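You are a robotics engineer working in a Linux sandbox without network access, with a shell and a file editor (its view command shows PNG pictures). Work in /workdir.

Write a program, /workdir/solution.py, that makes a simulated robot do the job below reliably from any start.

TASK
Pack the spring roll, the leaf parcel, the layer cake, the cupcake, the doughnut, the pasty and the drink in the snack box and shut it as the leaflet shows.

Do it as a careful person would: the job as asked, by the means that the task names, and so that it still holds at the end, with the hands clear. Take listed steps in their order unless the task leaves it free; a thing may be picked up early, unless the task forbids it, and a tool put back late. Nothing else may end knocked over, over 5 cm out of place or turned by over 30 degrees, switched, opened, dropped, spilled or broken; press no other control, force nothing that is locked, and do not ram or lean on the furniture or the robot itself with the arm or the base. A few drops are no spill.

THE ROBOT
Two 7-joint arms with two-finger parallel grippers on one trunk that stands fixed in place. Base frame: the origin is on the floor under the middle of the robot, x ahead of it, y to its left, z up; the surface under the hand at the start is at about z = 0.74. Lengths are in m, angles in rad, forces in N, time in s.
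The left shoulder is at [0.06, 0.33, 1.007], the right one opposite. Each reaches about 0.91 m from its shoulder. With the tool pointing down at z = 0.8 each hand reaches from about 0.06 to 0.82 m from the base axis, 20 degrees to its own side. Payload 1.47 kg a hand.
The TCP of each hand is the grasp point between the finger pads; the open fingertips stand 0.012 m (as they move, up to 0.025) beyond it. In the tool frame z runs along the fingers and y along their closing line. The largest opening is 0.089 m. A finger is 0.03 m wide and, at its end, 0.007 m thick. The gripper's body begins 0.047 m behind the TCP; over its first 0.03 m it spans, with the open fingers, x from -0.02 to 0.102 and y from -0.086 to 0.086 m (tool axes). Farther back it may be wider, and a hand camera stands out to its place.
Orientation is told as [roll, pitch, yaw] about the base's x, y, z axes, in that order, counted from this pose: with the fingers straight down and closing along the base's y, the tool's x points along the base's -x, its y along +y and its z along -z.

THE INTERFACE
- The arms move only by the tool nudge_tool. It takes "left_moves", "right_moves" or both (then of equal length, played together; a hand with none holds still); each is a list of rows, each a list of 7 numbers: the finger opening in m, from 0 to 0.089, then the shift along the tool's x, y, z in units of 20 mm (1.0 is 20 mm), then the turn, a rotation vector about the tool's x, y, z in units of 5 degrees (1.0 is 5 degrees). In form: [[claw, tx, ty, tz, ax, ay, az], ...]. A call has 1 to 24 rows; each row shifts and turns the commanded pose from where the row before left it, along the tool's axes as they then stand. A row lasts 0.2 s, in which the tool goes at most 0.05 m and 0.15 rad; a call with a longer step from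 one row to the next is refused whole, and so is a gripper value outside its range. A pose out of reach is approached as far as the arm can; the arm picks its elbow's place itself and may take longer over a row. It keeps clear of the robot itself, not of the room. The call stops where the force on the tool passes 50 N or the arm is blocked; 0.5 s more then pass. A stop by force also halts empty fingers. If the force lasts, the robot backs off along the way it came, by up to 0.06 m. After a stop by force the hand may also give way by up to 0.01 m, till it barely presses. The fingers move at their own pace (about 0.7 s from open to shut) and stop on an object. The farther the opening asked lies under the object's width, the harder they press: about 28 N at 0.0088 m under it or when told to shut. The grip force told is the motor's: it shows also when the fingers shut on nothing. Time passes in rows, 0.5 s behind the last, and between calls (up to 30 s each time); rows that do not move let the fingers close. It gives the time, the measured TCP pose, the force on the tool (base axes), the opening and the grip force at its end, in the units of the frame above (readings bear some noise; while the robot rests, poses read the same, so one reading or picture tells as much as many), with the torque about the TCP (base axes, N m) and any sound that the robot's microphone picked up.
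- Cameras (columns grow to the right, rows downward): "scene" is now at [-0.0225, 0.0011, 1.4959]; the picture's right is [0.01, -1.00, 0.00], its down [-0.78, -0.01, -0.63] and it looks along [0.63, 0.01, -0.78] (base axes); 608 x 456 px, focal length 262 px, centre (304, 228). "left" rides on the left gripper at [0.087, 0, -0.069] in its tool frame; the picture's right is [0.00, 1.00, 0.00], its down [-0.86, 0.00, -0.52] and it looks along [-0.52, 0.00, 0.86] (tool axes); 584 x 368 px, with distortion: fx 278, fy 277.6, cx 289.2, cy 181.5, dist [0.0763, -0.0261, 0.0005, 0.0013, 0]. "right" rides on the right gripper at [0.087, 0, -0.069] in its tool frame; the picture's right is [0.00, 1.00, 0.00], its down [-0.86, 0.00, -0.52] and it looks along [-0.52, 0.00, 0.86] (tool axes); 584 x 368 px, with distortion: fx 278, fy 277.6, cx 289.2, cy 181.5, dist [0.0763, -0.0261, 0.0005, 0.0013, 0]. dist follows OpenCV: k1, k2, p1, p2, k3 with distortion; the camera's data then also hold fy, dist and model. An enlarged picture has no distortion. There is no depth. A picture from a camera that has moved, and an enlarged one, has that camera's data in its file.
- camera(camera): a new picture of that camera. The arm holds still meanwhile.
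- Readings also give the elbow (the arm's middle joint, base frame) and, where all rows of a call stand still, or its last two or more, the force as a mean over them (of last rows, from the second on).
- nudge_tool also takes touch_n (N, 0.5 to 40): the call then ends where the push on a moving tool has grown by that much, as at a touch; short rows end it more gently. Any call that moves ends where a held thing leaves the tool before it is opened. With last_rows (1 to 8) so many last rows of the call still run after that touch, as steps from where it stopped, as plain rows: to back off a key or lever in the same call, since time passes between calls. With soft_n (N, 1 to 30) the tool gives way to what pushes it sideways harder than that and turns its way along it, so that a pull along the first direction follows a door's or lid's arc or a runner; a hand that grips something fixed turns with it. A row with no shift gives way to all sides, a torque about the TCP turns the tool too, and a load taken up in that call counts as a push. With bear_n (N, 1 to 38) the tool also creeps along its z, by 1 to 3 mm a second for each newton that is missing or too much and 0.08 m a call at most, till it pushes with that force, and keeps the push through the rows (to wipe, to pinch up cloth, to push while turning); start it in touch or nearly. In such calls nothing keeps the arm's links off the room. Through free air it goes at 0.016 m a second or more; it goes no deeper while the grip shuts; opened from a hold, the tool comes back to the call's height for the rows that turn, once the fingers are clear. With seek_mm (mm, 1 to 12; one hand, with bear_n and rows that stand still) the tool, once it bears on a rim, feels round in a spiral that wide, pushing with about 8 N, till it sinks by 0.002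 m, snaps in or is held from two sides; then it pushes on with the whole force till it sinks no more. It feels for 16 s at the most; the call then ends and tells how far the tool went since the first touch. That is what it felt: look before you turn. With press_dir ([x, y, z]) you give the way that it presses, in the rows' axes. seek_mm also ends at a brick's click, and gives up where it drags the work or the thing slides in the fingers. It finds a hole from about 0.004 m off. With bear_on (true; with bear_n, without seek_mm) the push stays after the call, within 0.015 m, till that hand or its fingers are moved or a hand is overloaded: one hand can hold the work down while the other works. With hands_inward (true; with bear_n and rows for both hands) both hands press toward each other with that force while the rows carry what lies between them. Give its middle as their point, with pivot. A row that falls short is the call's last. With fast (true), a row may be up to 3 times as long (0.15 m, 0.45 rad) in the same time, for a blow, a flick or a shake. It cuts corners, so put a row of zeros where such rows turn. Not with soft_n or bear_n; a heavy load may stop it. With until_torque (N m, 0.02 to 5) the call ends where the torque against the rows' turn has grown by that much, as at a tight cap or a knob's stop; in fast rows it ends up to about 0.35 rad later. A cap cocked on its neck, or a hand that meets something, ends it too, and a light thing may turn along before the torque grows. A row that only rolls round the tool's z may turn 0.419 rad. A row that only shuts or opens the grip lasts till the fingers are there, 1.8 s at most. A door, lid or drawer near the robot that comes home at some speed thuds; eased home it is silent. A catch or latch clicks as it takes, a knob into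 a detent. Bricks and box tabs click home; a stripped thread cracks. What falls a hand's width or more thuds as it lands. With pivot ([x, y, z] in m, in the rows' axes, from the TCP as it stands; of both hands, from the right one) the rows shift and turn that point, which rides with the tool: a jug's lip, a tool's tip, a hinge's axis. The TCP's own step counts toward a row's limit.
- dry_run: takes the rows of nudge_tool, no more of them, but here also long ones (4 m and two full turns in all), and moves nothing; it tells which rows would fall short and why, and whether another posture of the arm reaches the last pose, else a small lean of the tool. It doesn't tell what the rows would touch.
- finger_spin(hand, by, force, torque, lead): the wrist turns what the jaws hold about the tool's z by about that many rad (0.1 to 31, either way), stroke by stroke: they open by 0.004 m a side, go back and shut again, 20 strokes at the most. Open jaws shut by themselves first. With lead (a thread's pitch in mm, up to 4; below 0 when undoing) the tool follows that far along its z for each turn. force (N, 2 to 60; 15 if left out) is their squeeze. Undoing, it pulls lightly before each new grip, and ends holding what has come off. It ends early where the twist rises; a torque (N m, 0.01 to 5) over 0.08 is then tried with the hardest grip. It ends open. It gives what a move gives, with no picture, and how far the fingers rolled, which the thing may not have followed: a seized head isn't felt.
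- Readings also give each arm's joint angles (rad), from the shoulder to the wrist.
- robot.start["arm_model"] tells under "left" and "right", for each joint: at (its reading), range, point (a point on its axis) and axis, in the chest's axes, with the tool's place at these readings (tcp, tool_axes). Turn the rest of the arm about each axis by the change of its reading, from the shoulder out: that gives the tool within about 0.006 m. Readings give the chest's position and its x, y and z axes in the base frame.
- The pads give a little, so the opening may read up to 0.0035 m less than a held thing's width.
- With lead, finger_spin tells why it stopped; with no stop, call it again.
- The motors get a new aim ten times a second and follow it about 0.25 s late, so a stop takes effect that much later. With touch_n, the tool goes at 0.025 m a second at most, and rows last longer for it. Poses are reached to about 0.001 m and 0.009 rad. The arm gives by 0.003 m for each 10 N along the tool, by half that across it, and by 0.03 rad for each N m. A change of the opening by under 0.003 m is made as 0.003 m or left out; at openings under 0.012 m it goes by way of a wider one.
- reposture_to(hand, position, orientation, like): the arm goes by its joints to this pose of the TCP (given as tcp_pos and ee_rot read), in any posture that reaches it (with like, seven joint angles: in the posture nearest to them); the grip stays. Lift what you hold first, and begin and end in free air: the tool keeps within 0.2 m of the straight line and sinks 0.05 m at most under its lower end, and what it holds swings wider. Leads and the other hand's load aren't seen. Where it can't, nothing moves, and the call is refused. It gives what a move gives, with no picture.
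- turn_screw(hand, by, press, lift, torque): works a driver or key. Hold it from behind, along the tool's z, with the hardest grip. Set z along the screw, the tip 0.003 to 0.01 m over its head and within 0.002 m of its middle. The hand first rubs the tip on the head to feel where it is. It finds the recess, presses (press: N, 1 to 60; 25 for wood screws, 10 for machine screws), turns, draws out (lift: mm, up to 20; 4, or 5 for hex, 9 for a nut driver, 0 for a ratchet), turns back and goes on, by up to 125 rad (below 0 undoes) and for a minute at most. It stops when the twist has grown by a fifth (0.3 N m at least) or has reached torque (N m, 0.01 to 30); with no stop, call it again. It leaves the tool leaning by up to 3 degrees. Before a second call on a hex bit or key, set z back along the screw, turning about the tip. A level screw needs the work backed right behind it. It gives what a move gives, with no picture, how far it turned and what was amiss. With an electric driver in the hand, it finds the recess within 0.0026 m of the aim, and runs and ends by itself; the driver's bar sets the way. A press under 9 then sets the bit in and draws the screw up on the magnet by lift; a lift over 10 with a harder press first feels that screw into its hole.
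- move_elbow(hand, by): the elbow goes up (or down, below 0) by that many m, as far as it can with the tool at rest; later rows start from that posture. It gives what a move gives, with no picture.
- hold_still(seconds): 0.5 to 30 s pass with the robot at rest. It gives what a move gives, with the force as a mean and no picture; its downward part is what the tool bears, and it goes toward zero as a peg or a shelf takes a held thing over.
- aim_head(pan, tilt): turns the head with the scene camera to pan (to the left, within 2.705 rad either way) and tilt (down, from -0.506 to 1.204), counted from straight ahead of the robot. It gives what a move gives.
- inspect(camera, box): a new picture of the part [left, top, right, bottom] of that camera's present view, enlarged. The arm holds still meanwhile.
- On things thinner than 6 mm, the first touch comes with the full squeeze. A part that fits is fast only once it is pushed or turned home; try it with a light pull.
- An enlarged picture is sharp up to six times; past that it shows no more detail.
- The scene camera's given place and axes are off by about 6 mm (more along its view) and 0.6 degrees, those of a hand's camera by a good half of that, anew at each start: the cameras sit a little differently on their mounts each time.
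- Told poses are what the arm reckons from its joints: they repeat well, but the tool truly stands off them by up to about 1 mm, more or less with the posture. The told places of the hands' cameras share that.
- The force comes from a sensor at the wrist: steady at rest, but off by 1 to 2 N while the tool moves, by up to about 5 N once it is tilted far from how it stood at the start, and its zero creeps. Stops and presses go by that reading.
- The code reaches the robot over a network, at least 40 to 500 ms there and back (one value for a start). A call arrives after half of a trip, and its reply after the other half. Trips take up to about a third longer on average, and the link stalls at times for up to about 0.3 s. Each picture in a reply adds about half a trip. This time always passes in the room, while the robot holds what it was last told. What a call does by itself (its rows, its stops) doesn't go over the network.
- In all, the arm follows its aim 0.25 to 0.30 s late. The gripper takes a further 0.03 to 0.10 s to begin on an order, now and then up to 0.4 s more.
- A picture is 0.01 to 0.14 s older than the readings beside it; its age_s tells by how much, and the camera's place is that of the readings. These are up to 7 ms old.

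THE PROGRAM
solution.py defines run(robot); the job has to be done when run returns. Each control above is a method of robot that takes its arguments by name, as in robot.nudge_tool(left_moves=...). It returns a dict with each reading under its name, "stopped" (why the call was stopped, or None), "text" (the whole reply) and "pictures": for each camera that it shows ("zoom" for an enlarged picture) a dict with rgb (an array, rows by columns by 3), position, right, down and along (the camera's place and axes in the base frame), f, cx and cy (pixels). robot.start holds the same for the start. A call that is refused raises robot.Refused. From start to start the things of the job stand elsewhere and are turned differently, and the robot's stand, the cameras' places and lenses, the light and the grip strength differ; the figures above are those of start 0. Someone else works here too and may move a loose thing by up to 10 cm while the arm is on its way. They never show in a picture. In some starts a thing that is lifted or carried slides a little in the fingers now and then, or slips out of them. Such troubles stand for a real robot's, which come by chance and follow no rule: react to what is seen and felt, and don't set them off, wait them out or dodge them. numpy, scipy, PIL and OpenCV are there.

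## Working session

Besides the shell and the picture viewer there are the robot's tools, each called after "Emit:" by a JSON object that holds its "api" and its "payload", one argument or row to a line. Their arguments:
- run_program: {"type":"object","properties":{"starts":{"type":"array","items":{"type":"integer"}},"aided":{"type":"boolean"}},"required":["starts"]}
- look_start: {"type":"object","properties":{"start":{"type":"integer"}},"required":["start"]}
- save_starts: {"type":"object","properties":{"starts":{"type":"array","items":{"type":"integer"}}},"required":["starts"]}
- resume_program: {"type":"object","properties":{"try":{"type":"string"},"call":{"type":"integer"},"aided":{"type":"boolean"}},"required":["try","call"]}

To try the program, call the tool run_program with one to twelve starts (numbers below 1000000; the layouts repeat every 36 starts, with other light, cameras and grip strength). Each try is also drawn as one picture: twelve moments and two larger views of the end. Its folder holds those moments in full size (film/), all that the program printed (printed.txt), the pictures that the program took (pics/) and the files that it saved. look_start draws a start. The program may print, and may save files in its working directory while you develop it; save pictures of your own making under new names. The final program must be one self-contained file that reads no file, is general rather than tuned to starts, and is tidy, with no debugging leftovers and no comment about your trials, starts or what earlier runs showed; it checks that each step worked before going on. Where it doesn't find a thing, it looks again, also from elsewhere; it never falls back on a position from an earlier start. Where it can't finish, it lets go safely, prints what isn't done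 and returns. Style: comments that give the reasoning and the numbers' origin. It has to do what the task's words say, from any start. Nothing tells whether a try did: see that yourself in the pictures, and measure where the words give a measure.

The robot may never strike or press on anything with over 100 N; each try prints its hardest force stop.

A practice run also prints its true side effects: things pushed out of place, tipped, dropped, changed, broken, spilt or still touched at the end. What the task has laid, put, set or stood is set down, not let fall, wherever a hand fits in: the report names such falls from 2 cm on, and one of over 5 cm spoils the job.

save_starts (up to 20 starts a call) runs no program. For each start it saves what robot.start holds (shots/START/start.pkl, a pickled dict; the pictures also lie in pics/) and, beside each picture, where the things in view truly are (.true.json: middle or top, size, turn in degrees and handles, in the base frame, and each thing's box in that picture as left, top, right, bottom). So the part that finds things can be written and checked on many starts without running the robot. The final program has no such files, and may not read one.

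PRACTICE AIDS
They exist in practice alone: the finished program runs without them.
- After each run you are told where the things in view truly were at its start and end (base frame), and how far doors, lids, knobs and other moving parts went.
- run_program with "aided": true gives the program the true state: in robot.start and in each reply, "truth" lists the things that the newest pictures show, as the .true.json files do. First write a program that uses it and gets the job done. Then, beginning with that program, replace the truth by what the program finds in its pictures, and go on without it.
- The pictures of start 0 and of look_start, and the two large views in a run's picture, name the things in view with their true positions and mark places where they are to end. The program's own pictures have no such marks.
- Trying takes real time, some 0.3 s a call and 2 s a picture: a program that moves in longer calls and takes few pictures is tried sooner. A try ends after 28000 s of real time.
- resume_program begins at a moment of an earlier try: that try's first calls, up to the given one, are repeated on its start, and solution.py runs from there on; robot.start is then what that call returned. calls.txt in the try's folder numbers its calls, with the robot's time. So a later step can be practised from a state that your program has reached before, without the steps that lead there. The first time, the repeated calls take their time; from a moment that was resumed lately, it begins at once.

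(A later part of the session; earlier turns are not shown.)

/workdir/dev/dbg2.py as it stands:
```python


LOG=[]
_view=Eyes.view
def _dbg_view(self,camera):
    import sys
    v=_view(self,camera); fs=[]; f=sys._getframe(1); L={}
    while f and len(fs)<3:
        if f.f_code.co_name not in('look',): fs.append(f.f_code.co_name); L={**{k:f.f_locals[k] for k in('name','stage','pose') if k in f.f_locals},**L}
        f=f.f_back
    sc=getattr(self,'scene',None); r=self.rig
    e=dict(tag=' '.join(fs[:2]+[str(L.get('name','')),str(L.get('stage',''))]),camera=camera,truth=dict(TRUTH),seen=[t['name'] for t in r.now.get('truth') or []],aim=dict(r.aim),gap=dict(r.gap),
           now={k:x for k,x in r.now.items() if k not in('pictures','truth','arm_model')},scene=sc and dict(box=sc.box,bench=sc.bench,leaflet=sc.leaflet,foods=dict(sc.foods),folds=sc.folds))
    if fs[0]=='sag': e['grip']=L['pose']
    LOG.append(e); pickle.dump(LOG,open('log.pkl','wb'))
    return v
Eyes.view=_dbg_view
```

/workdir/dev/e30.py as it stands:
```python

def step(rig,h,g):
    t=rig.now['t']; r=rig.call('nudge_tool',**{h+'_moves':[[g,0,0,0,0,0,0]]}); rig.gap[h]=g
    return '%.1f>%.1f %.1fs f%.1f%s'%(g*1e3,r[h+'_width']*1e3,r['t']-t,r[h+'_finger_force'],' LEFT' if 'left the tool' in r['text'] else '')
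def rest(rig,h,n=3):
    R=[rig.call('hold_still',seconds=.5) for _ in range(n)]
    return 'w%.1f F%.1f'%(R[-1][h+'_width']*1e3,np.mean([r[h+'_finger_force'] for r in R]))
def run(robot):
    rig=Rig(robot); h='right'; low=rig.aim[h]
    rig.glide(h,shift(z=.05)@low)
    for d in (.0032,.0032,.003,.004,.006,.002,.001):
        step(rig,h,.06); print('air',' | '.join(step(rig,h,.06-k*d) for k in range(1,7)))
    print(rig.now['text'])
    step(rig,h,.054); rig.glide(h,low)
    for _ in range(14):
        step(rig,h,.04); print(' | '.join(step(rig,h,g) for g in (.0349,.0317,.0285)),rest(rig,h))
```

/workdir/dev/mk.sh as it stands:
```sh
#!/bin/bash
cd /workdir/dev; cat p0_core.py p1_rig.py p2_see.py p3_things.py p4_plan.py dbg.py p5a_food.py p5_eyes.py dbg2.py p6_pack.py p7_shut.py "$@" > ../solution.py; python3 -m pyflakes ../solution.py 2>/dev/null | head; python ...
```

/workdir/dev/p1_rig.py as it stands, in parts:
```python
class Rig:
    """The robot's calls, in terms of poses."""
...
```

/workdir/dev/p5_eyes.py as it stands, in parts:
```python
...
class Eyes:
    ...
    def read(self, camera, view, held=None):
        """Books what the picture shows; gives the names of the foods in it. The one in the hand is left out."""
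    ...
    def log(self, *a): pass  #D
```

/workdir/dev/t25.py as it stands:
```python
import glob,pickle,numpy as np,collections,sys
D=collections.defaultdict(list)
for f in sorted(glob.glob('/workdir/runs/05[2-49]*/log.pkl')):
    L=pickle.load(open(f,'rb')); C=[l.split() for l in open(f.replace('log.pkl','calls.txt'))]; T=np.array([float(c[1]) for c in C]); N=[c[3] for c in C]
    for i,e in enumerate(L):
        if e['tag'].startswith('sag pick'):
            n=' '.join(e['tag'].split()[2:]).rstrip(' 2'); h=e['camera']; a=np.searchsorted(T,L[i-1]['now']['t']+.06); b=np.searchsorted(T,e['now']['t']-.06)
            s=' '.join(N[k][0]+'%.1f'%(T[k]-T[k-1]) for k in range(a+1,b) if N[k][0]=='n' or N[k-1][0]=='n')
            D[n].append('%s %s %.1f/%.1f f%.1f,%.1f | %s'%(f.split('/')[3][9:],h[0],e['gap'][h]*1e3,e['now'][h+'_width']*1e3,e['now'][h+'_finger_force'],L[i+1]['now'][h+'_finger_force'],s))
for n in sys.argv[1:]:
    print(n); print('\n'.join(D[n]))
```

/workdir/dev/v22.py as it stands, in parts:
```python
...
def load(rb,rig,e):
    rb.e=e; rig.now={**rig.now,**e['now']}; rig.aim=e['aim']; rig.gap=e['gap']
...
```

Emit:
{"api": "resume_program", "payload": {
  "try": "059_start72",
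  "call": 46,
  "aided": true
}}

```text
start 72: the program ran to its end; ended at 296 s after 181 calls; force stops 0; side effects: snack roll broken; picture: runs/065_start72/film.png
truly, at the start (base frame, m): snack box inside top [0.559, 0.01, 0.742], turned -90.0 degrees; leaf parcel middle [0.616, -0.289, 0.752], turned 133.0 degrees; layer cake middle [0.405, 0.012, 0.752], turned -6.0 degrees; cupcake middle [0.68, 0.166, 0.759], turned 106.0 degrees; doughnut middle [0.412, 0.246, 0.751], turned 123.0 degrees; pasty middle [0.771, 0.176, 0.75], turned -172.0 degrees; drink middle [0.583, 0.369, 0.76], turned -113.0 degrees; snack box middle [0.555, 0.01, 0.741], turned -90.0 degrees; snack box right lid wing middle [0.629, -0.115, 0.886], turned to 0.0 degrees (shut 90.0, open 0.0); snack box right wall top middle [0.555, -0.094, 0.811], turned to 90.0 degrees (shut 90.0, open 0.0); snack box tuck flap middle [0.629, 0.01, 0.988], turned to 0.0 degrees (shut 90.0, open 0.0); snack box right front ear middle [0.515, -0.094, 0.774], turned to 89.6 degrees (shut 90.0, open 0.0); snack box right outer wall middle [0.555, -0.096, 0.776], turned to 89.6 degrees (shut 90.0, open 0.0); snack box right inner wall middle [0.555, -0.091, 0.776], turned to 90.0 degrees (shut 90.0, open 0.0); snack box lid middle [0.629, 0.01, 0.883], turned to 0.0 degrees (shut 90.0, open 0.0); snack box left lid wing middle [0.629, 0.135, 0.886], turned to 0.0 degrees (shut 90.0, open 0.0)
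truly, at the end (base frame, m): spring roll middle [0.768, -0.046, 0.753], turned -1.0 degrees; snack box inside top [0.481, 0.088, 0.742], turned -90.0 degrees; leaf parcel middle [0.616, -0.289, 0.752], turned 133.0 degrees; layer cake middle [0.385, -0.056, 0.752], turned -20.0 degrees; doughnut middle [0.412, 0.246, 0.751], turned 123.0 degrees; drink middle [0.583, 0.369, 0.76], turned -113.0 degrees; snack box middle [0.477, 0.088, 0.741], turned -90.0 degrees; snack box right lid wing middle [0.55, -0.037, 0.886], turned to 0.0 degrees (shut 90.0, open 0.0); snack box back wall middle [0.55, 0.087, 0.776], turned to 90.0 degrees (shut 90.0, open 0.0); snack box lid middle [0.55, 0.087, 0.883], turned to 0.0 degrees (shut 90.0, open 0.0); snack box right inner wall middle [0.476, -0.014, 0.776], turned to 90.2 degrees (shut 90.0, open 0.0); snack box left lid wing middle [0.551, 0.212, 0.886], turned to -0.0 degrees (shut 90.0, open 0.0); snack box right wall top middle [0.476, -0.016, 0.811], turned to 90.2 degrees (shut 90.0, open 0.0); snack box left wall top middle [0.477, 0.191, 0.811], turned to 90.0 degrees (shut 90.0, open 0.0); snack box left front ear middle [0.437, 0.191, 0.774], turned to 89.6 degrees (shut 90.0, open 0.0); snack box left outer wall middle [0.477, 0.194, 0.776], turned to 89.6 degrees (shut 90.0, open 0.0)
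truly, parts that move: snack box right lid wing turns from 90 (shut) to 0 (open) degrees: 0 at the start, 0 to 0 on the way, 0 at the end; snack box right wall top turns from 90 (shut) to 0 (open) degrees: 90 at the start, 90 to 90.2 on the way, 90.2 at the end; snack box tuck flap turns from 90 (shut) to 0 (open) degrees: 0 at the start, 0 to 0 on the way, 0 at the end; snack box right front ear turns from 90 (shut) to 0 (open) degrees: 89.6 at the start, 89.6 to 89.6 on the way, 89.6 at the end; snack box right outer wall turns from 90 (shut) to 0 (open) degrees: 89.6 at the start, 89.6 to 89.6 on the way, 89.6 at the end; snack box right inner wall turns from 90 (shut) to 0 (open) degrees: 90 at the start, 90 to 90.2 on the way, 90.2 at the end; snack box lid turns from 90 (shut) to 0 (open) degrees: 0 at the start, 0 to 0 on the way, 0 at the end; snack box left lid wing turns from 90 (shut) to 0 (open) degrees: 0 at the start, 0 to 0 on the way, -0 at the end
35.2>35.7 0.8s f0.1 | 32.0>31.9 0.9s f0.4 w31.9 F0.6
34.7>34.8 1.4s f0.2 | 31.5>31.9 0.8s f0.1 w31.9 F0.2
34.2>33.9 1.4s f0.0 | 31.0>31.6 0.8s f1.0 w31.3 F0.9
33.7>33.1 0.8s f0.2 | 30.5>30.7 1.5s f0.9 w30.7 F0.8
33.2>32.8 1.4s f0.1 | 30.0>29.9 1.4s f1.2 w29.9 F1.0
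33.2>33.1 1.5s f0.0 | 30.0>29.3 1.4s f1.7 w29.3 F1.7
32.7>31.9 0.8s f0.1 | 29.5>29.6 1.4s f1.4 w29.6 F1.4
32.7>32.5 0.9s f0.0 | 29.5>29.6 1.4s f0.0 LEFT w29.9 F0.8
32.2>31.9 1.3s f0.0 | 29.0>29.3 1.5s f0.0 w29.3 F0.9
32.2>31.9 0.8s f0.0 | 29.0>27.5 1.5s f1.3 w27.5 F1.4
31.7>31.6 1.5s f0.0 | 28.5>28.7 1.3s f0.3 w28.7 F1.1
31.7>31.6 0.8s f0.1 | 28.5>27.5 1.4s f1.3 w27.5 F1.4
31.2>31.6 0.8s f0.1 | 28.0>28.1 1.4s f1.2 w28.1 F1.1
31.2>30.7 1.4s f0.0 | 28.0>28.4 1.4s f1.2 w28.4 F0.9
30.7>30.4 1.4s f0.1 | 27.5>28.1 1.4s f0.9 w28.1 F1.3
30.2>29.9 0.9s f0.6 | 27.0>27.3 1.4s f0.0 LEFT w27.5 F0.8
29.7>29.6 1.4s f0.1 | 26.5>25.5 1.4s f2.3 w25.5 F2.1
29.2>29.3 1.4s f0.1 | 26.0>25.5 1.4s f1.8 w25.5 F2.1
28.2>28.4 1.4s f0.1 | 25.0>25.2 1.3s f2.4 w25.2 F2.1
27.2>27.5 0.9s f0.4 | 24.0>24.1 1.0s f3.5 w24.1 F3.6
```

```bash
cd /workdir/dev; python3 t25.py "layer cake" "cupcake" "doughnut" | awk '{printf "%s;  ", $0} NR%2==0 {print ""}' | sed 's/ h1\.[0-9]//g; s/ | / /g' | cut -c1-170
```

```text
layer cake;  47 r 28.5/27.2 f1.6,0.0 n1.8 n0.9;  
47 l 26.7/27.2 f0.9,0.4 n1.8 n1.7 n0.9 n1.4 n1.7 n0.9;  53 r 28.5/28.3 f0.5,1.0 n1.9 n0.9 n0.7;  
54 r 28.5/28.9 f1.4,0.0 n1.9 n0.9;  54 r 28.5/28.9 f1.4,0.9 n2.2 n1.0;  
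55 r 28.5/28.5 f0.3,1.0 n1.7 n1.5 n0.8;  55 r 28.5/28.8 f0.6,0.4 n1.8 n0.9;  
56 r 28.5/29.1 f1.1,1.3 n2.1 n1.7 n1.0;  57 r 28.5/29.0 f0.6,1.0 n1.9 n1.7 n0.9;  
54 r 27.6/27.9 f1.3,0.9 n1.8 n1.6 n0.9 n1.4 n1.5;  58 r 28.5/28.8 f1.0,0.9 n1.8 n1.4;  
59 r 28.5/27.4 f1.8,2.5 n1.6 n0.8;  59 r 28.5/28.9 f0.8,1.6 n1.8 n1.3;  
60 r 28.5/28.8 f0.5,1.1 n1.3;  61 r 28.5/28.9 f0.9,1.0 n2.1 n1.3;  
62 r 28.5/28.7 f0.7,0.5 n1.9 n0.9;  63 r 28.0/28.4 f0.7,0.7 n1.9 n1.4;  
64 r 28.0/27.2 f1.5,1.8 n0.8;  65 r 28.0/27.9 f0.6,1.0 n1.9 n0.9 n0.7;  
66 l 28.0/28.1 f0.9,1.3 n1.8 n0.9;  66 l 28.0/28.5 f1.1,0.2 n2.3 n1.4;  
67 r 28.0/28.1 f1.1,0.3 n1.9 n0.8 n0.8;  68 r 28.0/28.4 f0.2,0.2 n1.9 n0.9;  
68 r 28.0/28.8 f1.2,0.0 n1.9 n0.9;  68 r 27.1/27.2 f0.6,0.9 n2.1 n1.4 n1.4 n1.5 n0.9;  
69 r 28.0/28.1 f1.2,0.8 n2.1 n0.9 n0.7;  69 r 28.0/28.4 f1.3,1.3 n1.9 n0.9;  
70 r 28.0/28.4 f1.7,1.4 n1.9 n1.4;  71 r 28.0/27.9 f0.5,1.1 n1.3;  
60 r 28.0/26.7 f2.1,2.3 n1.7 n0.9;  72 r 28.0/28.1 f0.9,0.9 n1.8 n1.4;  
73 r 28.0/28.0 f0.7,1.2 n1.7 n1.5 n0.8;  74 r 28.0/27.5 f1.8,1.6 n2.5 n2.3;  
75 l 28.0/28.5 f1.3,0.3 n1.8 n1.3;  76 r 28.0/28.1 f0.9,0.7 n2.5 n1.7;  
76 r 28.0/26.8 f2.4,2.2 n2.3 n1.1;  77 r 28.0/28.1 f0.5,0.7 n2.2 n1.0;  
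78 r 28.0/27.6 f1.6,1.6 n1.7 n1.3;  cupcake;  
47 l 43.0/42.4 f1.3,1.6 n1.8 n0.9 n1.2;  53 l 43.0/43.7 f1.6,1.7 n1.8 n1.6 n1.0 n1.1;  
54 l 43.0/43.2 f1.7,1.4 n1.8 n0.9 n1.2;  55 l 43.0/44.0 f1.4,1.3 n1.7 n1.4 n1.1;  
56 l 43.0/42.9 f2.0,1.6 n2.2 n1.9 n1.0 n1.3;  57 l 43.0/44.1 f1.7,1.7 n1.9 n1.0 n1.2;  
54 l 43.0/43.2 f1.7,1.6 n1.9 n1.5 n1.2;  58 l 43.0/43.5 f1.5,0.9 n1.7 n1.4 n0.9;  
59 l 43.0/43.3 f1.7,1.7 n1.7 n1.4 n0.8;  60 r 43.0/44.1 f1.4,1.5 n1.6 n1.3 n1.0;  
60 l 43.0/43.2 f1.9,2.2 n1.3 n0.8;  61 l 43.0/43.7 f1.4,1.5 n2.5 n1.4 n1.1;  
62 l 43.0/43.2 f1.9,1.9 n2.0 n1.5 n1.1;  63 l 43.0/43.6 f1.8,1.3 n2.1 n1.4 n1.2;  
64 l 43.0/42.8 f1.5,1.5 n1.8 n1.3 n0.8;  65 l 43.0/42.0 f1.9,2.2 n2.3 n1.5 n1.9;  
66 l 43.0/43.7 f1.8,1.1 n2.0 n1.1 n0.8;  67 l 43.0/43.2 f1.4,1.9 n1.9 n1.4 n1.0;  
68 l 43.0/44.0 f1.1,1.3 n2.1 n0.9 n1.1;  68 l 43.0/43.6 f2.2,1.7 n2.0 n1.6 n0.9 n0.9;  
69 l 43.0/44.1 f1.0,1.4 n2.0 n1.4 n1.1;  70 r 43.0/43.5 f1.9,1.3 n2.1 n1.8 n0.7 n1.5 n1.0;  
70 r 43.0/42.8 f1.6,1.6 n2.2 n1.4 n1.1;  71 r 43.0/43.9 f0.9,0.8 n1.8 n0.8 n1.7 n0.8;  
60 r 43.0/44.1 f1.2,2.2 n1.4 n1.0;  60 l 43.0/43.2 f1.5,2.4 n1.8 n1.6 n1.0;  
72 l 43.0/43.5 f1.5,1.7 n1.9 n1.4 n1.5 n0.8;  72 l 43.0/43.5 f1.6,1.6 n2.0 n0.8 n1.6 n0.8;  
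73 l 43.0/43.2 f1.7,1.6 n1.3 n1.1;  73 l 43.0/43.2 f1.4,1.9 n1.3 n1.2;  
74 r 43.0/43.2 f2.2,2.3 n2.0 n1.5 n1.2;  75 l 43.0/43.3 f1.7,1.7 n1.8 n0.8 n1.1;  
76 l 43.0/42.3 f3.1,2.4 n2.2 n1.7 n1.4;  76 l 43.0/44.0 f1.1,0.9 n2.6 n1.7 n1.9 n1.3;  
77 l 43.0/44.0 f1.3,0.0 n2.2 n1.0 n1.2;  78 l 43.0/42.8 f1.9,1.7 n1.9 n1.3 n1.0;  
doughnut;  47 l 49.5/50.0 f1.2,1.4 n1.8 n0.9 n1.7 n0.9;  
53 l 49.5/49.6 f1.5,2.0 n1.8 n1.5 n1.9 n0.9;  53 l 49.5/50.0 f1.1,1.1 n1.9 n1.4 n1.9;  
54 l 49.5/48.8 f1.4,1.2 n1.8 n1.5 n0.9 n1.1;  54 l 49.5/49.1 f1.4,1.0 n2.0 n1.5 n1.1;  
55 l 49.5/49.5 f0.5,0.8 n1.8 n1.4 n1.1;  56 l 49.5/48.6 f1.7,1.3 n1.9 n1.0 n1.3;  
57 l 49.5/50.4 f1.0,1.0 n2.1 n0.9 n1.0;  57 l 49.5/50.0 f1.6,1.4 n1.8 n1.5 n1.2;  
54 l 49.5/49.1 f1.5,1.3 n2.0 n1.5 n1.1;  54 l 49.5/48.8 f1.1,1.0 n1.8 n1.0 n1.1;  
58 l 49.5/49.5 f0.9,1.2 n1.7 n1.3 n1.1;  59 l 49.5/49.2 f1.2,1.3 n1.8 n1.3 n0.8;  
60 l 49.5/50.1 f1.0,0.6 n0.8 n1.0 n0.7;  61 l 49.5/50.2 f1.3,1.1 n1.8 n1.3 n1.1;  
61 l 49.5/49.8 f1.0,1.1 n1.7 n0.9 n1.9;  62 l 49.5/49.3 f1.8,1.6 n1.9 n1.6 n0.9 n1.0;  
63 l 48.5/49.7 f1.4,1.4 n1.9 n0.9 n1.1;  64 l 48.5/48.0 f2.3,2.7 n1.7 n0.8 n1.0;  
64 l 48.5/49.1 f1.5,1.7 n1.8 n0.8 n1.2;  65 l 48.5/47.6 f2.1,2.4 n1.9 n1.5 n1.1;  
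66 l 48.5/48.8 f1.2,1.4 n1.9 n0.9 n1.1;  67 l 48.5/49.2 f1.5,1.4 n1.8 n1.4 n0.8;  
68 l 48.5/49.2 f1.8,1.3 n2.0 n1.4 n1.1;  69 r 48.5/48.7 f2.1,1.7 n2.0 n1.5 n0.9 n1.7;  
69 r 48.5/48.7 f2.0,2.0 n2.0 n1.5 n1.1;  70 l 48.5/49.1 f2.8,1.8 n1.9 n1.4 n1.1;  
71 l 48.5/48.4 f2.3,2.2 n1.8 n1.5 n0.8 n1.0;  71 l 48.5/48.0 f2.0,2.5 n2.0 n1.3 n1.0;  
60 l 48.5/48.9 f1.5,1.5 n1.7 n0.8 n1.8;  72 l 48.5/48.7 f1.0,1.1 n1.7 n0.8 n1.5 n0.8;  
73 l 48.5/48.8 f1.3,1.5 n1.6 n1.8;  74 l 48.5/48.3 f2.2,2.4 n1.9 n1.7 n0.9 n1.2;  
75 l 48.5/49.1 f1.3,1.3 n1.9 n0.9 n1.5 n0.9;  76 l 48.5/48.4 f2.3,1.9 n2.2 n1.7 n2.1 n1.2;  
77 l 48.5/48.8 f1.3,1.7 n2.2 n1.7 n1.3;  78 l 48.5/49.3 f1.6,1.5 n1.3 n1.5 n0.8;  
```

```bash
cd /workdir/dev; python3 - <<'E'
import pickle
L=pickle.load(open('/workdir/runs/059_start72/log.pkl','rb'))
T=[e['now']['t'] for e in L if e['tag'].startswith('pick pack cupcake 2')]
print(T,[l for l in open('/workdir/runs/059_start72/calls.txt') if any(abs(float(l.split()[1])-t)<.06 for t in T)])
s=open('e30.py').read()
s=s[:s.index('def run')]+'''def run(robot):
    rig=Rig(robot); h='left'
    for g in (.045,.044,.043,.042,.041,.040):
      for d in (.0032,.0045,.006,.009):
        for k in range(5):
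            step(rig,h,.06+k*.0007); 
            if d<.005: step(rig,h,g+d+.0032)
            print('T',g,d,' | '.join(step(rig,h,g+x) for x in (d,0)),rest(rig,h,2))
    step(rig,h,.06)
    print('\\n'*3000)
'''
open('e32.py','w').write(s)
E
./mk.sh e32.py
```

```text
[339.2, 389.3] ['201 339.2 s nudge_tool\n', '228 389.3 s nudge_tool\n']
```

Emit:
{"api": "resume_program", "payload": {
  "try": "059_start72",
  "call": 229,
  "aided": true
}}

```text
start 72: the program ran to its end; ended at 1126 s after 661 calls; force stops 0; side effects: snack roll broken; picture: runs/066_start72/film.png
truly, at the start (base frame, m): snack box inside top [0.559, 0.01, 0.742], turned -90.0 degrees; leaf parcel middle [0.616, -0.289, 0.752], turned 133.0 degrees; layer cake middle [0.405, 0.012, 0.752], turned -6.0 degrees; cupcake middle [0.68, 0.166, 0.759], turned 106.0 degrees; doughnut middle [0.412, 0.246, 0.751], turned 123.0 degrees; pasty middle [0.771, 0.176, 0.75], turned -172.0 degrees; drink middle [0.583, 0.369, 0.76], turned -113.0 degrees; snack box middle [0.555, 0.01, 0.741], turned -90.0 degrees; snack box right lid wing middle [0.629, -0.115, 0.886], turned to 0.0 degrees (shut 90.0, open 0.0); snack box right wall top middle [0.555, -0.094, 0.811], turned to 90.0 degrees (shut 90.0, open 0.0); snack box tuck flap middle [0.629, 0.01, 0.988], turned to 0.0 degrees (shut 90.0, open 0.0); snack box right front ear middle [0.515, -0.094, 0.774], turned to 89.6 degrees (shut 90.0, open 0.0); snack box right outer wall middle [0.555, -0.096, 0.776], turned to 89.6 degrees (shut 90.0, open 0.0); snack box right inner wall middle [0.555, -0.091, 0.776], turned to 90.0 degrees (shut 90.0, open 0.0); snack box lid middle [0.629, 0.01, 0.883], turned to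 0.0 degrees (shut 90.0, open 0.0); snack box left lid wing middle [0.629, 0.135, 0.886], turned to 0.0 degrees (shut 90.0, open 0.0)
truly, at the end (base frame, m): spring roll middle [0.5, 0.159, 0.755], turned 1.0 degrees; snack box inside top [0.521, 0.088, 0.742], turned -90.0 degrees; leaf parcel middle [0.552, 0.015, 0.754], turned 180.0 degrees; layer cake middle [0.484, 0.014, 0.754], turned -1.0 degrees; cupcake middle [0.33, 0.149, 0.759], turned -16.0 degrees; doughnut middle [0.412, 0.246, 0.751], turned 123.0 degrees; drink middle [0.583, 0.369, 0.76], turned -113.0 degrees; snack box middle [0.517, 0.088, 0.741], turned -90.0 degrees; snack box front wall middle [0.443, 0.088, 0.776], turned to 90.0 degrees (shut 90.0, open 0.0); snack box left inner wall middle [0.517, 0.189, 0.776], turned to 89.9 degrees (shut 90.0, open 0.0); snack box left outer wall middle [0.517, 0.194, 0.776], turned to 89.6 degrees (shut 90.0, open 0.0); snack box right inner wall middle [0.517, -0.014, 0.776], turned to 90.1 degrees (shut 90.0, open 0.0); snack box right wall top middle [0.517, -0.016, 0.811], turned to 90.2 degrees (shut 90.0, open 0.0); snack box back wall middle [0.59, 0.088, 0.776], turned to 90.0 degrees (shut 90.0, open 0.0); snack box lid middle [0.59, 0.088, 0.883], turned to 0.0 degrees (shut 90.0, open 0.0); snack box left lid wing middle [0.591, 0.212, 0.886], turned to 0.0 degrees (shut 90.0, open 0.0)
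truly, parts that move: snack box right lid wing turns from 90 (shut) to 0 (open) degrees: 0 at the start, 0 to 0 on the way, -0 at the end; snack box right wall top turns from 90 (shut) to 0 (open) degrees: 90 at the start, 90 to 90.2 on the way, 90.2 at the end; snack box tuck flap turns from 90 (shut) to 0 (open) degrees: 0 at the start, 0 to 0 on the way, -0 at the end; snack box right front ear turns from 90 (shut) to 0 (open) degrees: 89.6 at the start, 89.6 to 89.6 on the way, 89.6 at the end; snack box right outer wall turns from 90 (shut) to 0 (open) degrees: 89.6 at the start, 89.6 to 89.6 on the way, 89.6 at the end; snack box right inner wall turns from 90 (shut) to 0 (open) degrees: 90 at the start, 90 to 90.2 on the way, 90.1 at the end; snack box lid turns from 90 (shut) to 0 (open) degrees: 0 at the start, 0 to 0 on the way, 0 at the end; snack box left lid wing turns from 90 (shut) to 0 (open) degrees: 0 at the start, 0 to 0 on the way, 0 at the end
```

```bash
cd /workdir/runs/066_start72; grep '^T' printed.txt | python3 -c "
import sys,re,itertools
R=[l.split() for l in sys.stdin]
for k,G in itertools.groupby(R,key=lambda r:(r[1],r[2])):
    o=[]
    for r in G:
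        s=' '.join(r[3:]); a,b=s.split(' | '); a=a.split(); b=b.split()
        o.append('%s>%s/%s %s%s %s'%(a[0].split('>')[1],b[0].split('>')[1],b[-2][1:],b[1],'*L*' if 'LEFT' in b else '',b[-1]))
    print(*k,' | '.join(o))
"
```

```text
0.045 0.0032 48.4>44.4/44.1 1.4s F0.9 | 48.1>45.5/45.2 0.8s F0.9 | 48.1>44.4/44.4 0.8s F1.2 | 48.1>45.5/45.5 1.7s*L* F0.4 | 48.4>45.2/45.2 1.5s F0.9
0.045 0.0045 49.9>45.2/45.2 1.1s F0.6 | 49.3>47.3/44.7 1.8s*L* F1.6 | 49.6>45.2/45.2 1.0s F1.3 | 49.9>45.2/45.2 1.0s F0.8 | 49.3>46.1/45.5 1.6s*L* F0.8
0.045 0.006 50.8>45.2/45.2 1.1s F0.6 | 50.8>45.5/45.2 0.8s F0.6 | 51.3>45.5/45.5 1.6s*L* F0.8 | 50.5>44.4/44.4 1.3s F1.3 | 51.3>44.4/44.4 1.3s F1.0
0.045 0.009 53.9>47.3/44.7 1.9s*L* F1.3 | 53.6>45.2/45.2 1.0s F0.6 | 53.9>45.5/45.5 1.0s F0.8 | 54.5>44.4/44.4 2.0s F1.3 | 53.9>44.4/44.4 1.3s F1.1
0.044 0.0032 47.3>44.7/44.7 1.4s*L* F0.8 | 46.7>43.5/43.5 1.0s F1.4 | 47.3>45.2/44.7 1.6s*L* F0.7 | 46.7>45.5/44.4 1.4s*L* F1.0 | 47.3>44.1/44.1 1.0s F1.9
0.044 0.0045 48.4>44.4/44.4 1.1s F1.5 | 48.1>44.1/44.1 1.1s F1.1 | 48.7>44.4/44.4 1.0s F0.9 | 48.1>44.1/43.5 0.8s F1.4 | 48.4>44.4/44.1 1.0s F1.0
0.044 0.006 49.9>44.4/44.4 1.1s F1.1 | 50.5>43.2/43.5 1.3s F1.4 | 49.9>43.5/43.5 1.1s F1.5 | 50.5>43.5/43.5 1.2s F1.8 | 50.5>44.1/44.1 1.2s F1.2
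0.044 0.009 52.8>44.4/44.4 1.0s F1.5 | 53.1>43.5/43.5 1.0s F1.6 | 53.1>43.5/43.5 1.1s F2.0 | 53.1>43.5/43.5 1.2s F1.7 | 53.1>43.5/43.5 1.3s F1.5
0.043 0.0032 46.7>40.3/43.5 0.9s F1.7 | 46.4>43.5/44.1 1.5s*L* F1.5 | 46.4>42.9/42.9 1.3s F2.0 | 46.1>43.5/43.5 1.4s*L* F1.4 | 44.7>44.7/43.5 1.4s*L* F1.2
0.043 0.0045 47.3>43.5/43.5 1.5s*L* F1.2 | 47.6>45.5/42.9 1.5s*L* F2.0 | 47.3>44.1/44.1 1.6s*L* F1.2 | 47.6>43.5/43.5 1.1s F1.4 | 47.3>43.5/43.5 1.6s*L* F1.4
0.043 0.006 49.3>42.9/42.9 1.0s F2.2 | 49.3>44.1/43.5 1.6s*L* F1.6 | 49.3>43.2/43.2 1.7s F1.5 | 49.3>43.2/43.5 1.7s F1.1 | 49.3>43.2/42.9 0.9s F1.9
0.043 0.009 51.6>43.5/43.5 1.0s F1.6 | 51.9>42.9/42.9 1.0s F1.8 | 51.6>43.2/43.5 1.1s F1.8 | 51.9>42.9/43.5 1.1s F7.2 | 52.5>40.3/44.1 1.1s F1.2
0.042 0.0032 45.2>43.5/42.9 1.4s*L* F1.8 | 45.5>42.0/42.0 1.1s F2.8 | 44.4>42.3/42.3 0.9s F2.2 | 45.5>42.9/42.9 1.5s*L* F1.5 | 45.5>42.0/42.0 1.0s F2.0
0.042 0.0045 46.4>41.2/41.2 1.1s F3.3 | 46.7>41.2/41.2 1.1s F3.0 | 46.7>44.7/42.3 1.6s*L* F1.9 | 46.4>41.5/41.5 1.0s F2.4 | 46.4>43.2/42.9 1.5s*L* F1.5
0.042 0.006 47.6>42.9/42.9 1.0s F1.8 | 48.4>41.5/41.5 1.1s F2.4 | 48.4>42.9/42.9 1.6s*L* F1.2 | 47.6>42.3/42.3 1.0s F2.3 | 48.4>42.0/42.0 1.1s F2.6
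0.042 0.009 51.6>41.5/41.5 1.2s F2.1 | 51.3>42.0/42.0 1.0s F2.1 | 50.5>42.3/42.3 1.0s F1.6 | 51.3>42.0/41.5 1.1s F2.5 | 51.3>41.5/41.5 1.4s F1.9
0.041 0.0032 44.7>41.2/41.2 1.1s F2.5 | 44.7>41.2/41.2 1.0s F2.6 | 44.4>41.2/41.2 1.1s F2.5 | 44.4>42.3/41.5 1.5s*L* F4.9 | 44.4>42.0/40.9 1.5s*L* F10.2
0.041 0.0045 45.5>40.3/40.0 1.0s F2.8 | 46.1>42.3/41.5 1.6s*L* F1.8 | 45.2>40.3/41.5 1.0s F1.6 | 45.2>40.9/40.9 1.1s F2.1 | 45.5>41.2/41.2 1.1s F1.8
0.041 0.006 47.3>41.2/41.2 1.5s F1.6 | 47.3>42.3/41.5 1.8s*L* F1.4 | 47.3>41.5/41.5 1.7s*L* F1.4 | 47.3>40.9/40.9 1.2s F2.1 | 46.7>41.5/41.5 0.8s F1.6
0.041 0.009 50.5>41.2/41.2 1.2s F1.5 | 49.6>41.5/41.5 1.0s F1.4 | 50.5>40.9/40.9 1.2s F1.9 | 49.6>41.5/41.5 1.0s F1.3 | 50.5>39.1/40.9 1.0s F2.3
0.04 0.0032 44.4>39.1/39.1 1.0s F3.0 | 43.2>40.0/40.3 1.0s F2.5 | 43.2>40.3/40.3 1.0s F2.3 | 43.2>40.9/40.3 1.6s*L* F1.7 | 41.5>40.3/40.3 1.5s F2.9
0.04 0.0045 45.2>39.7/39.7 1.1s F2.8 | 44.4>37.1/41.2 1.1s F1.4 | 44.7>39.7/39.7 1.0s F3.0 | 44.7>39.7/39.1 1.1s F2.9 | 44.7>39.7/39.7 1.1s F3.0
0.04 0.006 46.1>40.9/40.9 1.1s F1.8 | 45.5>40.9/40.3 1.0s F2.1 | 46.4>39.7/40.0 1.2s F2.5 | 46.4>40.3/40.3 1.0s F2.0 | 46.1>40.3/40.0 1.0s F1.8
0.04 0.009 48.7>40.9/40.9 1.1s F1.9 | 49.6>40.3/40.3 1.1s F1.8 | 49.3>49.3/40.3 1.3s F1.7 | 49.3>40.3/40.3 1.1s F2.5 | 48.7>40.9/40.9 1.1s F1.9
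```

```bash
cd /workdir/runs/066_start72; grep '^T' printed.txt | grep ' 0.0032 ' | cut -d' ' -f4- | tail -22; cd ../../dev; python3 t25.py drink pasty "leaf parcel" | awk '{print $1,$2,$3,$4}' | awk '{printf "%s;  ", $0} NR%7==0 {print ""}'
```

```text
47.2>46.7 0.8s f0.2 | 44.0>45.5 1.4s f4.9 LEFT w44.4 F1.0
47.2>47.3 0.9s f0.3 | 44.0>44.1 1.0s f1.7 w44.1 F1.9
46.2>46.7 0.8s f0.3 | 43.0>40.3 0.9s f18.7 w43.5 F1.7
46.2>46.4 0.9s f0.7 | 43.0>43.5 1.5s f0.8 LEFT w44.1 F1.5
46.2>46.4 1.5s f0.1 LEFT | 43.0>42.9 1.3s f2.1 w42.9 F2.0
46.2>46.1 1.5s f0.0 LEFT | 43.0>43.5 1.4s f1.3 LEFT w43.5 F1.4
46.2>44.7 1.4s f1.1 | 43.0>44.7 1.4s f4.5 LEFT w43.5 F1.2
45.2>45.2 0.9s f1.6 | 42.0>43.5 1.4s f4.8 LEFT w42.9 F1.8
45.2>45.5 1.5s f0.3 LEFT | 42.0>42.0 1.1s f3.3 w42.0 F2.8
45.2>44.4 1.4s f1.7 | 42.0>42.3 0.9s f2.4 w42.3 F2.2
45.2>45.5 0.9s f1.9 | 42.0>42.9 1.5s f3.3 LEFT w42.9 F1.5
45.2>45.5 1.5s f0.4 LEFT | 42.0>42.0 1.0s f2.4 w42.0 F2.0
44.2>44.7 1.5s f0.9 LEFT | 41.0>41.2 1.1s f2.6 w41.2 F2.5
44.2>44.7 1.5s f1.4 LEFT | 41.0>41.2 1.0s f2.6 w41.2 F2.6
44.2>44.4 1.3s f1.2 | 41.0>41.2 1.1s f2.8 w41.2 F2.5
44.2>44.4 1.4s f0.5 | 41.0>42.3 1.5s f0.8 LEFT w41.5 F4.9
44.2>44.4 1.5s f0.9 LEFT | 41.0>42.0 1.5s f1.3 LEFT w40.9 F10.2
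43.2>44.4 1.6s f0.1 LEFT | 40.0>39.1 1.0s f3.2 w39.1 F3.0
43.2>43.2 1.4s f1.0 | 40.0>40.0 1.0s f2.8 w40.3 F2.5
43.2>43.2 1.4s f0.9 | 40.0>40.3 1.0s f2.2 w40.3 F2.3
43.2>43.2 1.5s f0.6 | 40.0>40.9 1.6s f3.4 LEFT w40.3 F1.7
43.2>41.5 0.8s f18.9 | 40.0>40.3 1.5s f4.2 w40.3 F2.9
drink   ;  47 l 52.0/54.8 f16.6,16.5;  53 l 52.0/54.4 f17.7,17.7;  55 l 52.0/54.5 f16.1,16.6;  56 l 52.0/54.4 f16.8,17.7;  57 l 52.0/53.9 f3.2,3.0;  54 l 52.0/54.9 f17.7,17.5;  
54 l 52.0/54.9 f16.6,16.3;  58 l 52.0/54.5 f17.6,17.4;  59 l 52.0/51.4 f0.0,0.1;  59 l 51.1/54.4 f16.0,15.8;  59 l 51.1/54.8 f16.7,16.7;  61 l 52.0/54.0 f18.1,17.5;  62 l 52.0/54.8 f18.5,17.2;  
62 l 52.0/54.8 f16.9,16.6;  63 l 52.0/54.0 f17.6,17.7;  64 l 52.0/54.3 f17.7,17.8;  64 l 52.0/54.9 f18.3,17.8;  65 l 52.0/54.0 f18.1,18.0;  66 l 52.0/54.4 f17.2,17.2;  67 l 52.0/54.8 f16.5,16.1;  
68 l 52.0/54.4 f18.8,18.3;  69 l 52.0/54.8 f17.4,17.3;  69 l 52.0/54.5 f17.3,17.4;  70 l 52.0/54.7 f4.1,4.6;  70 l 52.0/54.5 f3.4,4.2;  71 l 52.0/54.9 f17.3,15.6;  71 l 52.0/54.3 f17.7,17.2;  
60 l 52.0/54.9 f17.1,17.4;  72 l 52.0/54.5 f17.5,18.1;  73 l 52.0/54.8 f15.8,15.8;  73 l 52.0/54.5 f17.7,17.5;  74 l 52.0/54.4 f3.7,3.1;  75 l 52.0/54.2 f17.8,17.7;  76 l 52.0/54.8 f18.0,17.6;  
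77 l 52.0/54.0 f17.3,18.2;  78 l 52.0/54.9 f16.5,16.4;  78 l 52.0/53.9 f17.0,17.5;  pasty   ;  47 l 30.6/32.0 f4.8,4.9;  47 l 30.6/31.6 f2.7,2.9;  53 l 30.6/31.3 f0.6,0.6;  
54 l 30.6/31.6 f2.6,3.3;  54 l 30.6/31.2 f2.7,2.1;  55 l 30.6/30.5 f0.0,0.0;  55 l 29.7/30.7 f2.8,2.6;  55 l 29.7/31.2 f3.8,4.3;  56 l 30.6/31.7 f2.0,1.9;  57 l 30.6/31.5 f1.9,2.0;  
54 l 30.6/31.6 f0.8,1.6;  58 l 30.6/31.5 f1.4,1.9;  59 l 30.6/31.1 f1.1,0.2;  61 r 30.6/31.5 f2.8,1.8;  62 l 30.6/30.7 f1.2,0.8;  62 l 30.6/31.6 f1.9,2.0;  63 l 30.6/31.7 f2.6,2.3;  
64 r 30.6/31.6 f2.2,2.6;  64 r 30.6/31.2 f2.5,3.0;  65 r 30.6/31.2 f0.6,0.7;  66 l 30.6/31.4 f1.8,2.1;  67 l 30.6/31.4 f2.9,2.2;  68 l 30.6/31.6 f2.3,2.6;  69 r 30.6/31.6 f2.5,2.1;  
70 l 30.6/31.6 f1.1,2.0;  71 l 30.6/31.6 f1.8,2.4;  60 r 30.6/32.1 f2.4,2.7;  72 l 29.7/29.9 f0.4,0.6;  73 r 30.6/31.5 f1.8,1.8;  73 r 30.6/31.5 f1.6,1.7;  74 r 30.6/31.7 f1.7,1.8;  
74 r 30.6/31.7 f2.4,2.2;  75 l 30.6/31.2 f0.5,0.6;  76 l 30.6/31.6 f2.9,2.8;  77 l 30.6/31.2 f1.5,1.3;  77 l 30.6/31.6 f3.0,2.8;  78 l 30.6/31.3 f3.1,2.5;  leaf parcel  ;  
47 l 29.1/29.6 f1.2,1.6;  47 l 29.1/29.6 f1.2,0.9;  53 l 29.1/29.6 f1.2,1.7;  54 r 29.1/29.6 f0.9,0.7;  55 r 29.1/29.5 f0.7,1.7;  56 l 29.1/29.4 f1.4,1.0;  57 l 29.1/29.7 f0.7,1.0;  
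57 l 28.2/28.3 f0.9,1.4;  54 r 29.1/29.6 f0.9,0.7;  58 r 29.1/29.3 f1.7,1.2;  59 r 29.1/29.2 f1.4,1.7;  60 r 29.1/29.1 f1.5,1.1;  61 r 29.1/29.3 f1.5,1.1;  62 r 29.1/29.3 f1.3,1.4;  
63 r 29.1/29.5 f0.8,1.4;  64 r 29.1/29.6 f1.2,1.1;  65 r 29.1/29.3 f1.6,1.4;  66 r 29.1/29.2 f1.3,1.3;  67 r 29.1/29.0 f1.5,1.6;  68 r 29.1/29.6 f1.9,1.4;  69 r 29.1/29.3 f1.7,1.7;  
70 r 29.1/29.5 f0.6,1.1;  70 r 29.1/29.3 f1.1,1.3;  71 r 29.1/29.6 f1.1,1.0;  60 r 29.1/29.1 f1.9,1.5;  72 r 29.1/29.6 f0.6,0.2;  73 r 29.1/29.3 f1.2,1.3;  74 r 29.1/29.4 f1.4,1.2;  
75 r 29.1/29.3 f2.2,1.7;  76 r 29.1/29.6 f1.3,0.9;  77 r 29.1/29.1 f1.6,1.6;  78 r 29.1/29.1 f1.5,1.7;  
```

```bash
cd /workdir/dev; ls; cat mk.sh mkfinal.sh; wc -l p*.py
```

```text
all.sh
all2.sh
bak1
data.py
dbg.py
dbg2.py
e0.py
e1.py
e10.py
e11.py
e12.py
e13.py
e14.py
e15.py
e16.py
e17.py
e18.py
e19.py
e2.py
e20.py
e21.py
e22.py
e23.py
e24.py
e25.py
e26.py
e27.py
e28.py
e29.py
e3.py
e30.py
e31.py
e32.py
e4.py
e5.py
e6.py
e7.py
e8.py
e9.py
fake.py
geo.py
kin0.py
l0.pkl
l1.pkl
lay.py
leaflets.pkl
lib0.py
lib1.py
mk.sh
mkfinal.sh
o0.pkl
o1.pkl
o1.txt
o2.txt
old2_p6.py
old2_p7.py
old_p3.py
old_p6.py
old_p7.py
p0_core.py
p1_rig.py
p2_see.py
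p3_things.py
p4_plan.py
p5_eyes.py
p5_eyes_aided.py
p5a_food.py
p6_pack.py
p6a_grasps.py
p7_shut.py
p_doc.py
res.py
rims.pkl
rows.pkl
samples.pkl
st.py
state.py
t1.py
t10.py
t11.py
t12.py
t13.py
t14.py
t15.py
t16.py
t17.py
t18.py
t19.py
t2.py
t20.py
t21.py
t22.py
t23.py
t24.py
t25.py
t3.py
t4.py
t5.py
t6.py
t7.py
t8.py
t9.py
util.py
v1.py
v10.py
v11.py
v12.py
v13.py
v14.py
v15.py
v16.py
v17.py
v18.py
v19.py
v2.py
v20.py
v21.py
v22.py
v23.py
v24.py
v25.py
v26.py
v27.py
v28.py
v29.py
v3.py
v30.py
v31.py
v32.py
v4.py
v5.py
v6.py
v7.py
v8.py
v9.py
#!/bin/bash
cd /workdir/dev; cat p0_core.py p1_rig.py p2_see.py p3_things.py p4_plan.py dbg.py p5a_food.py p5_eyes.py dbg2.py p6_pack.py p7_shut.py "$@" > ../solution.py; python3 -m pyflakes ../solution.py 2>/dev/null | head; python3 -c "import ast;ast.parse(open('/workdir/solution.py').read())"
#!/bin/bash
cd /workdir/dev; cat p_doc.py p0_core.py p1_rig.py p2_see.py p3_things.py p4_plan.py p5a_food.py p5_eyes.py p6_pack.py p7_shut.py | grep -v '#D$' | python3 -c "
import sys,re
s=sys.stdin.read(); s=re.sub(r'\n{4,}','\n\n\n',s); open('/workdir/solution.py','w').write(s)"
python3 -m pyflakes ../solution.py 2>/dev/null| head; python3 -c "import ast;ast.parse(open('/workdir/solution.py').read())"; wc -l ../solution.py; grep -n "print(" ../solution.py; awk 'length>130' ../solution.py | wc -l
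  173 p0_core.py
   97 p1_rig.py
  109 p2_see.py
   80 p3_things.py
  198 p4_plan.py
  170 p5_eyes.py
   57 p5_eyes_aided.py
  123 p5a_food.py
  551 p6_pack.py
   19 p6a_grasps.py
  195 p7_shut.py
    8 p_doc.py
 1780 total
```

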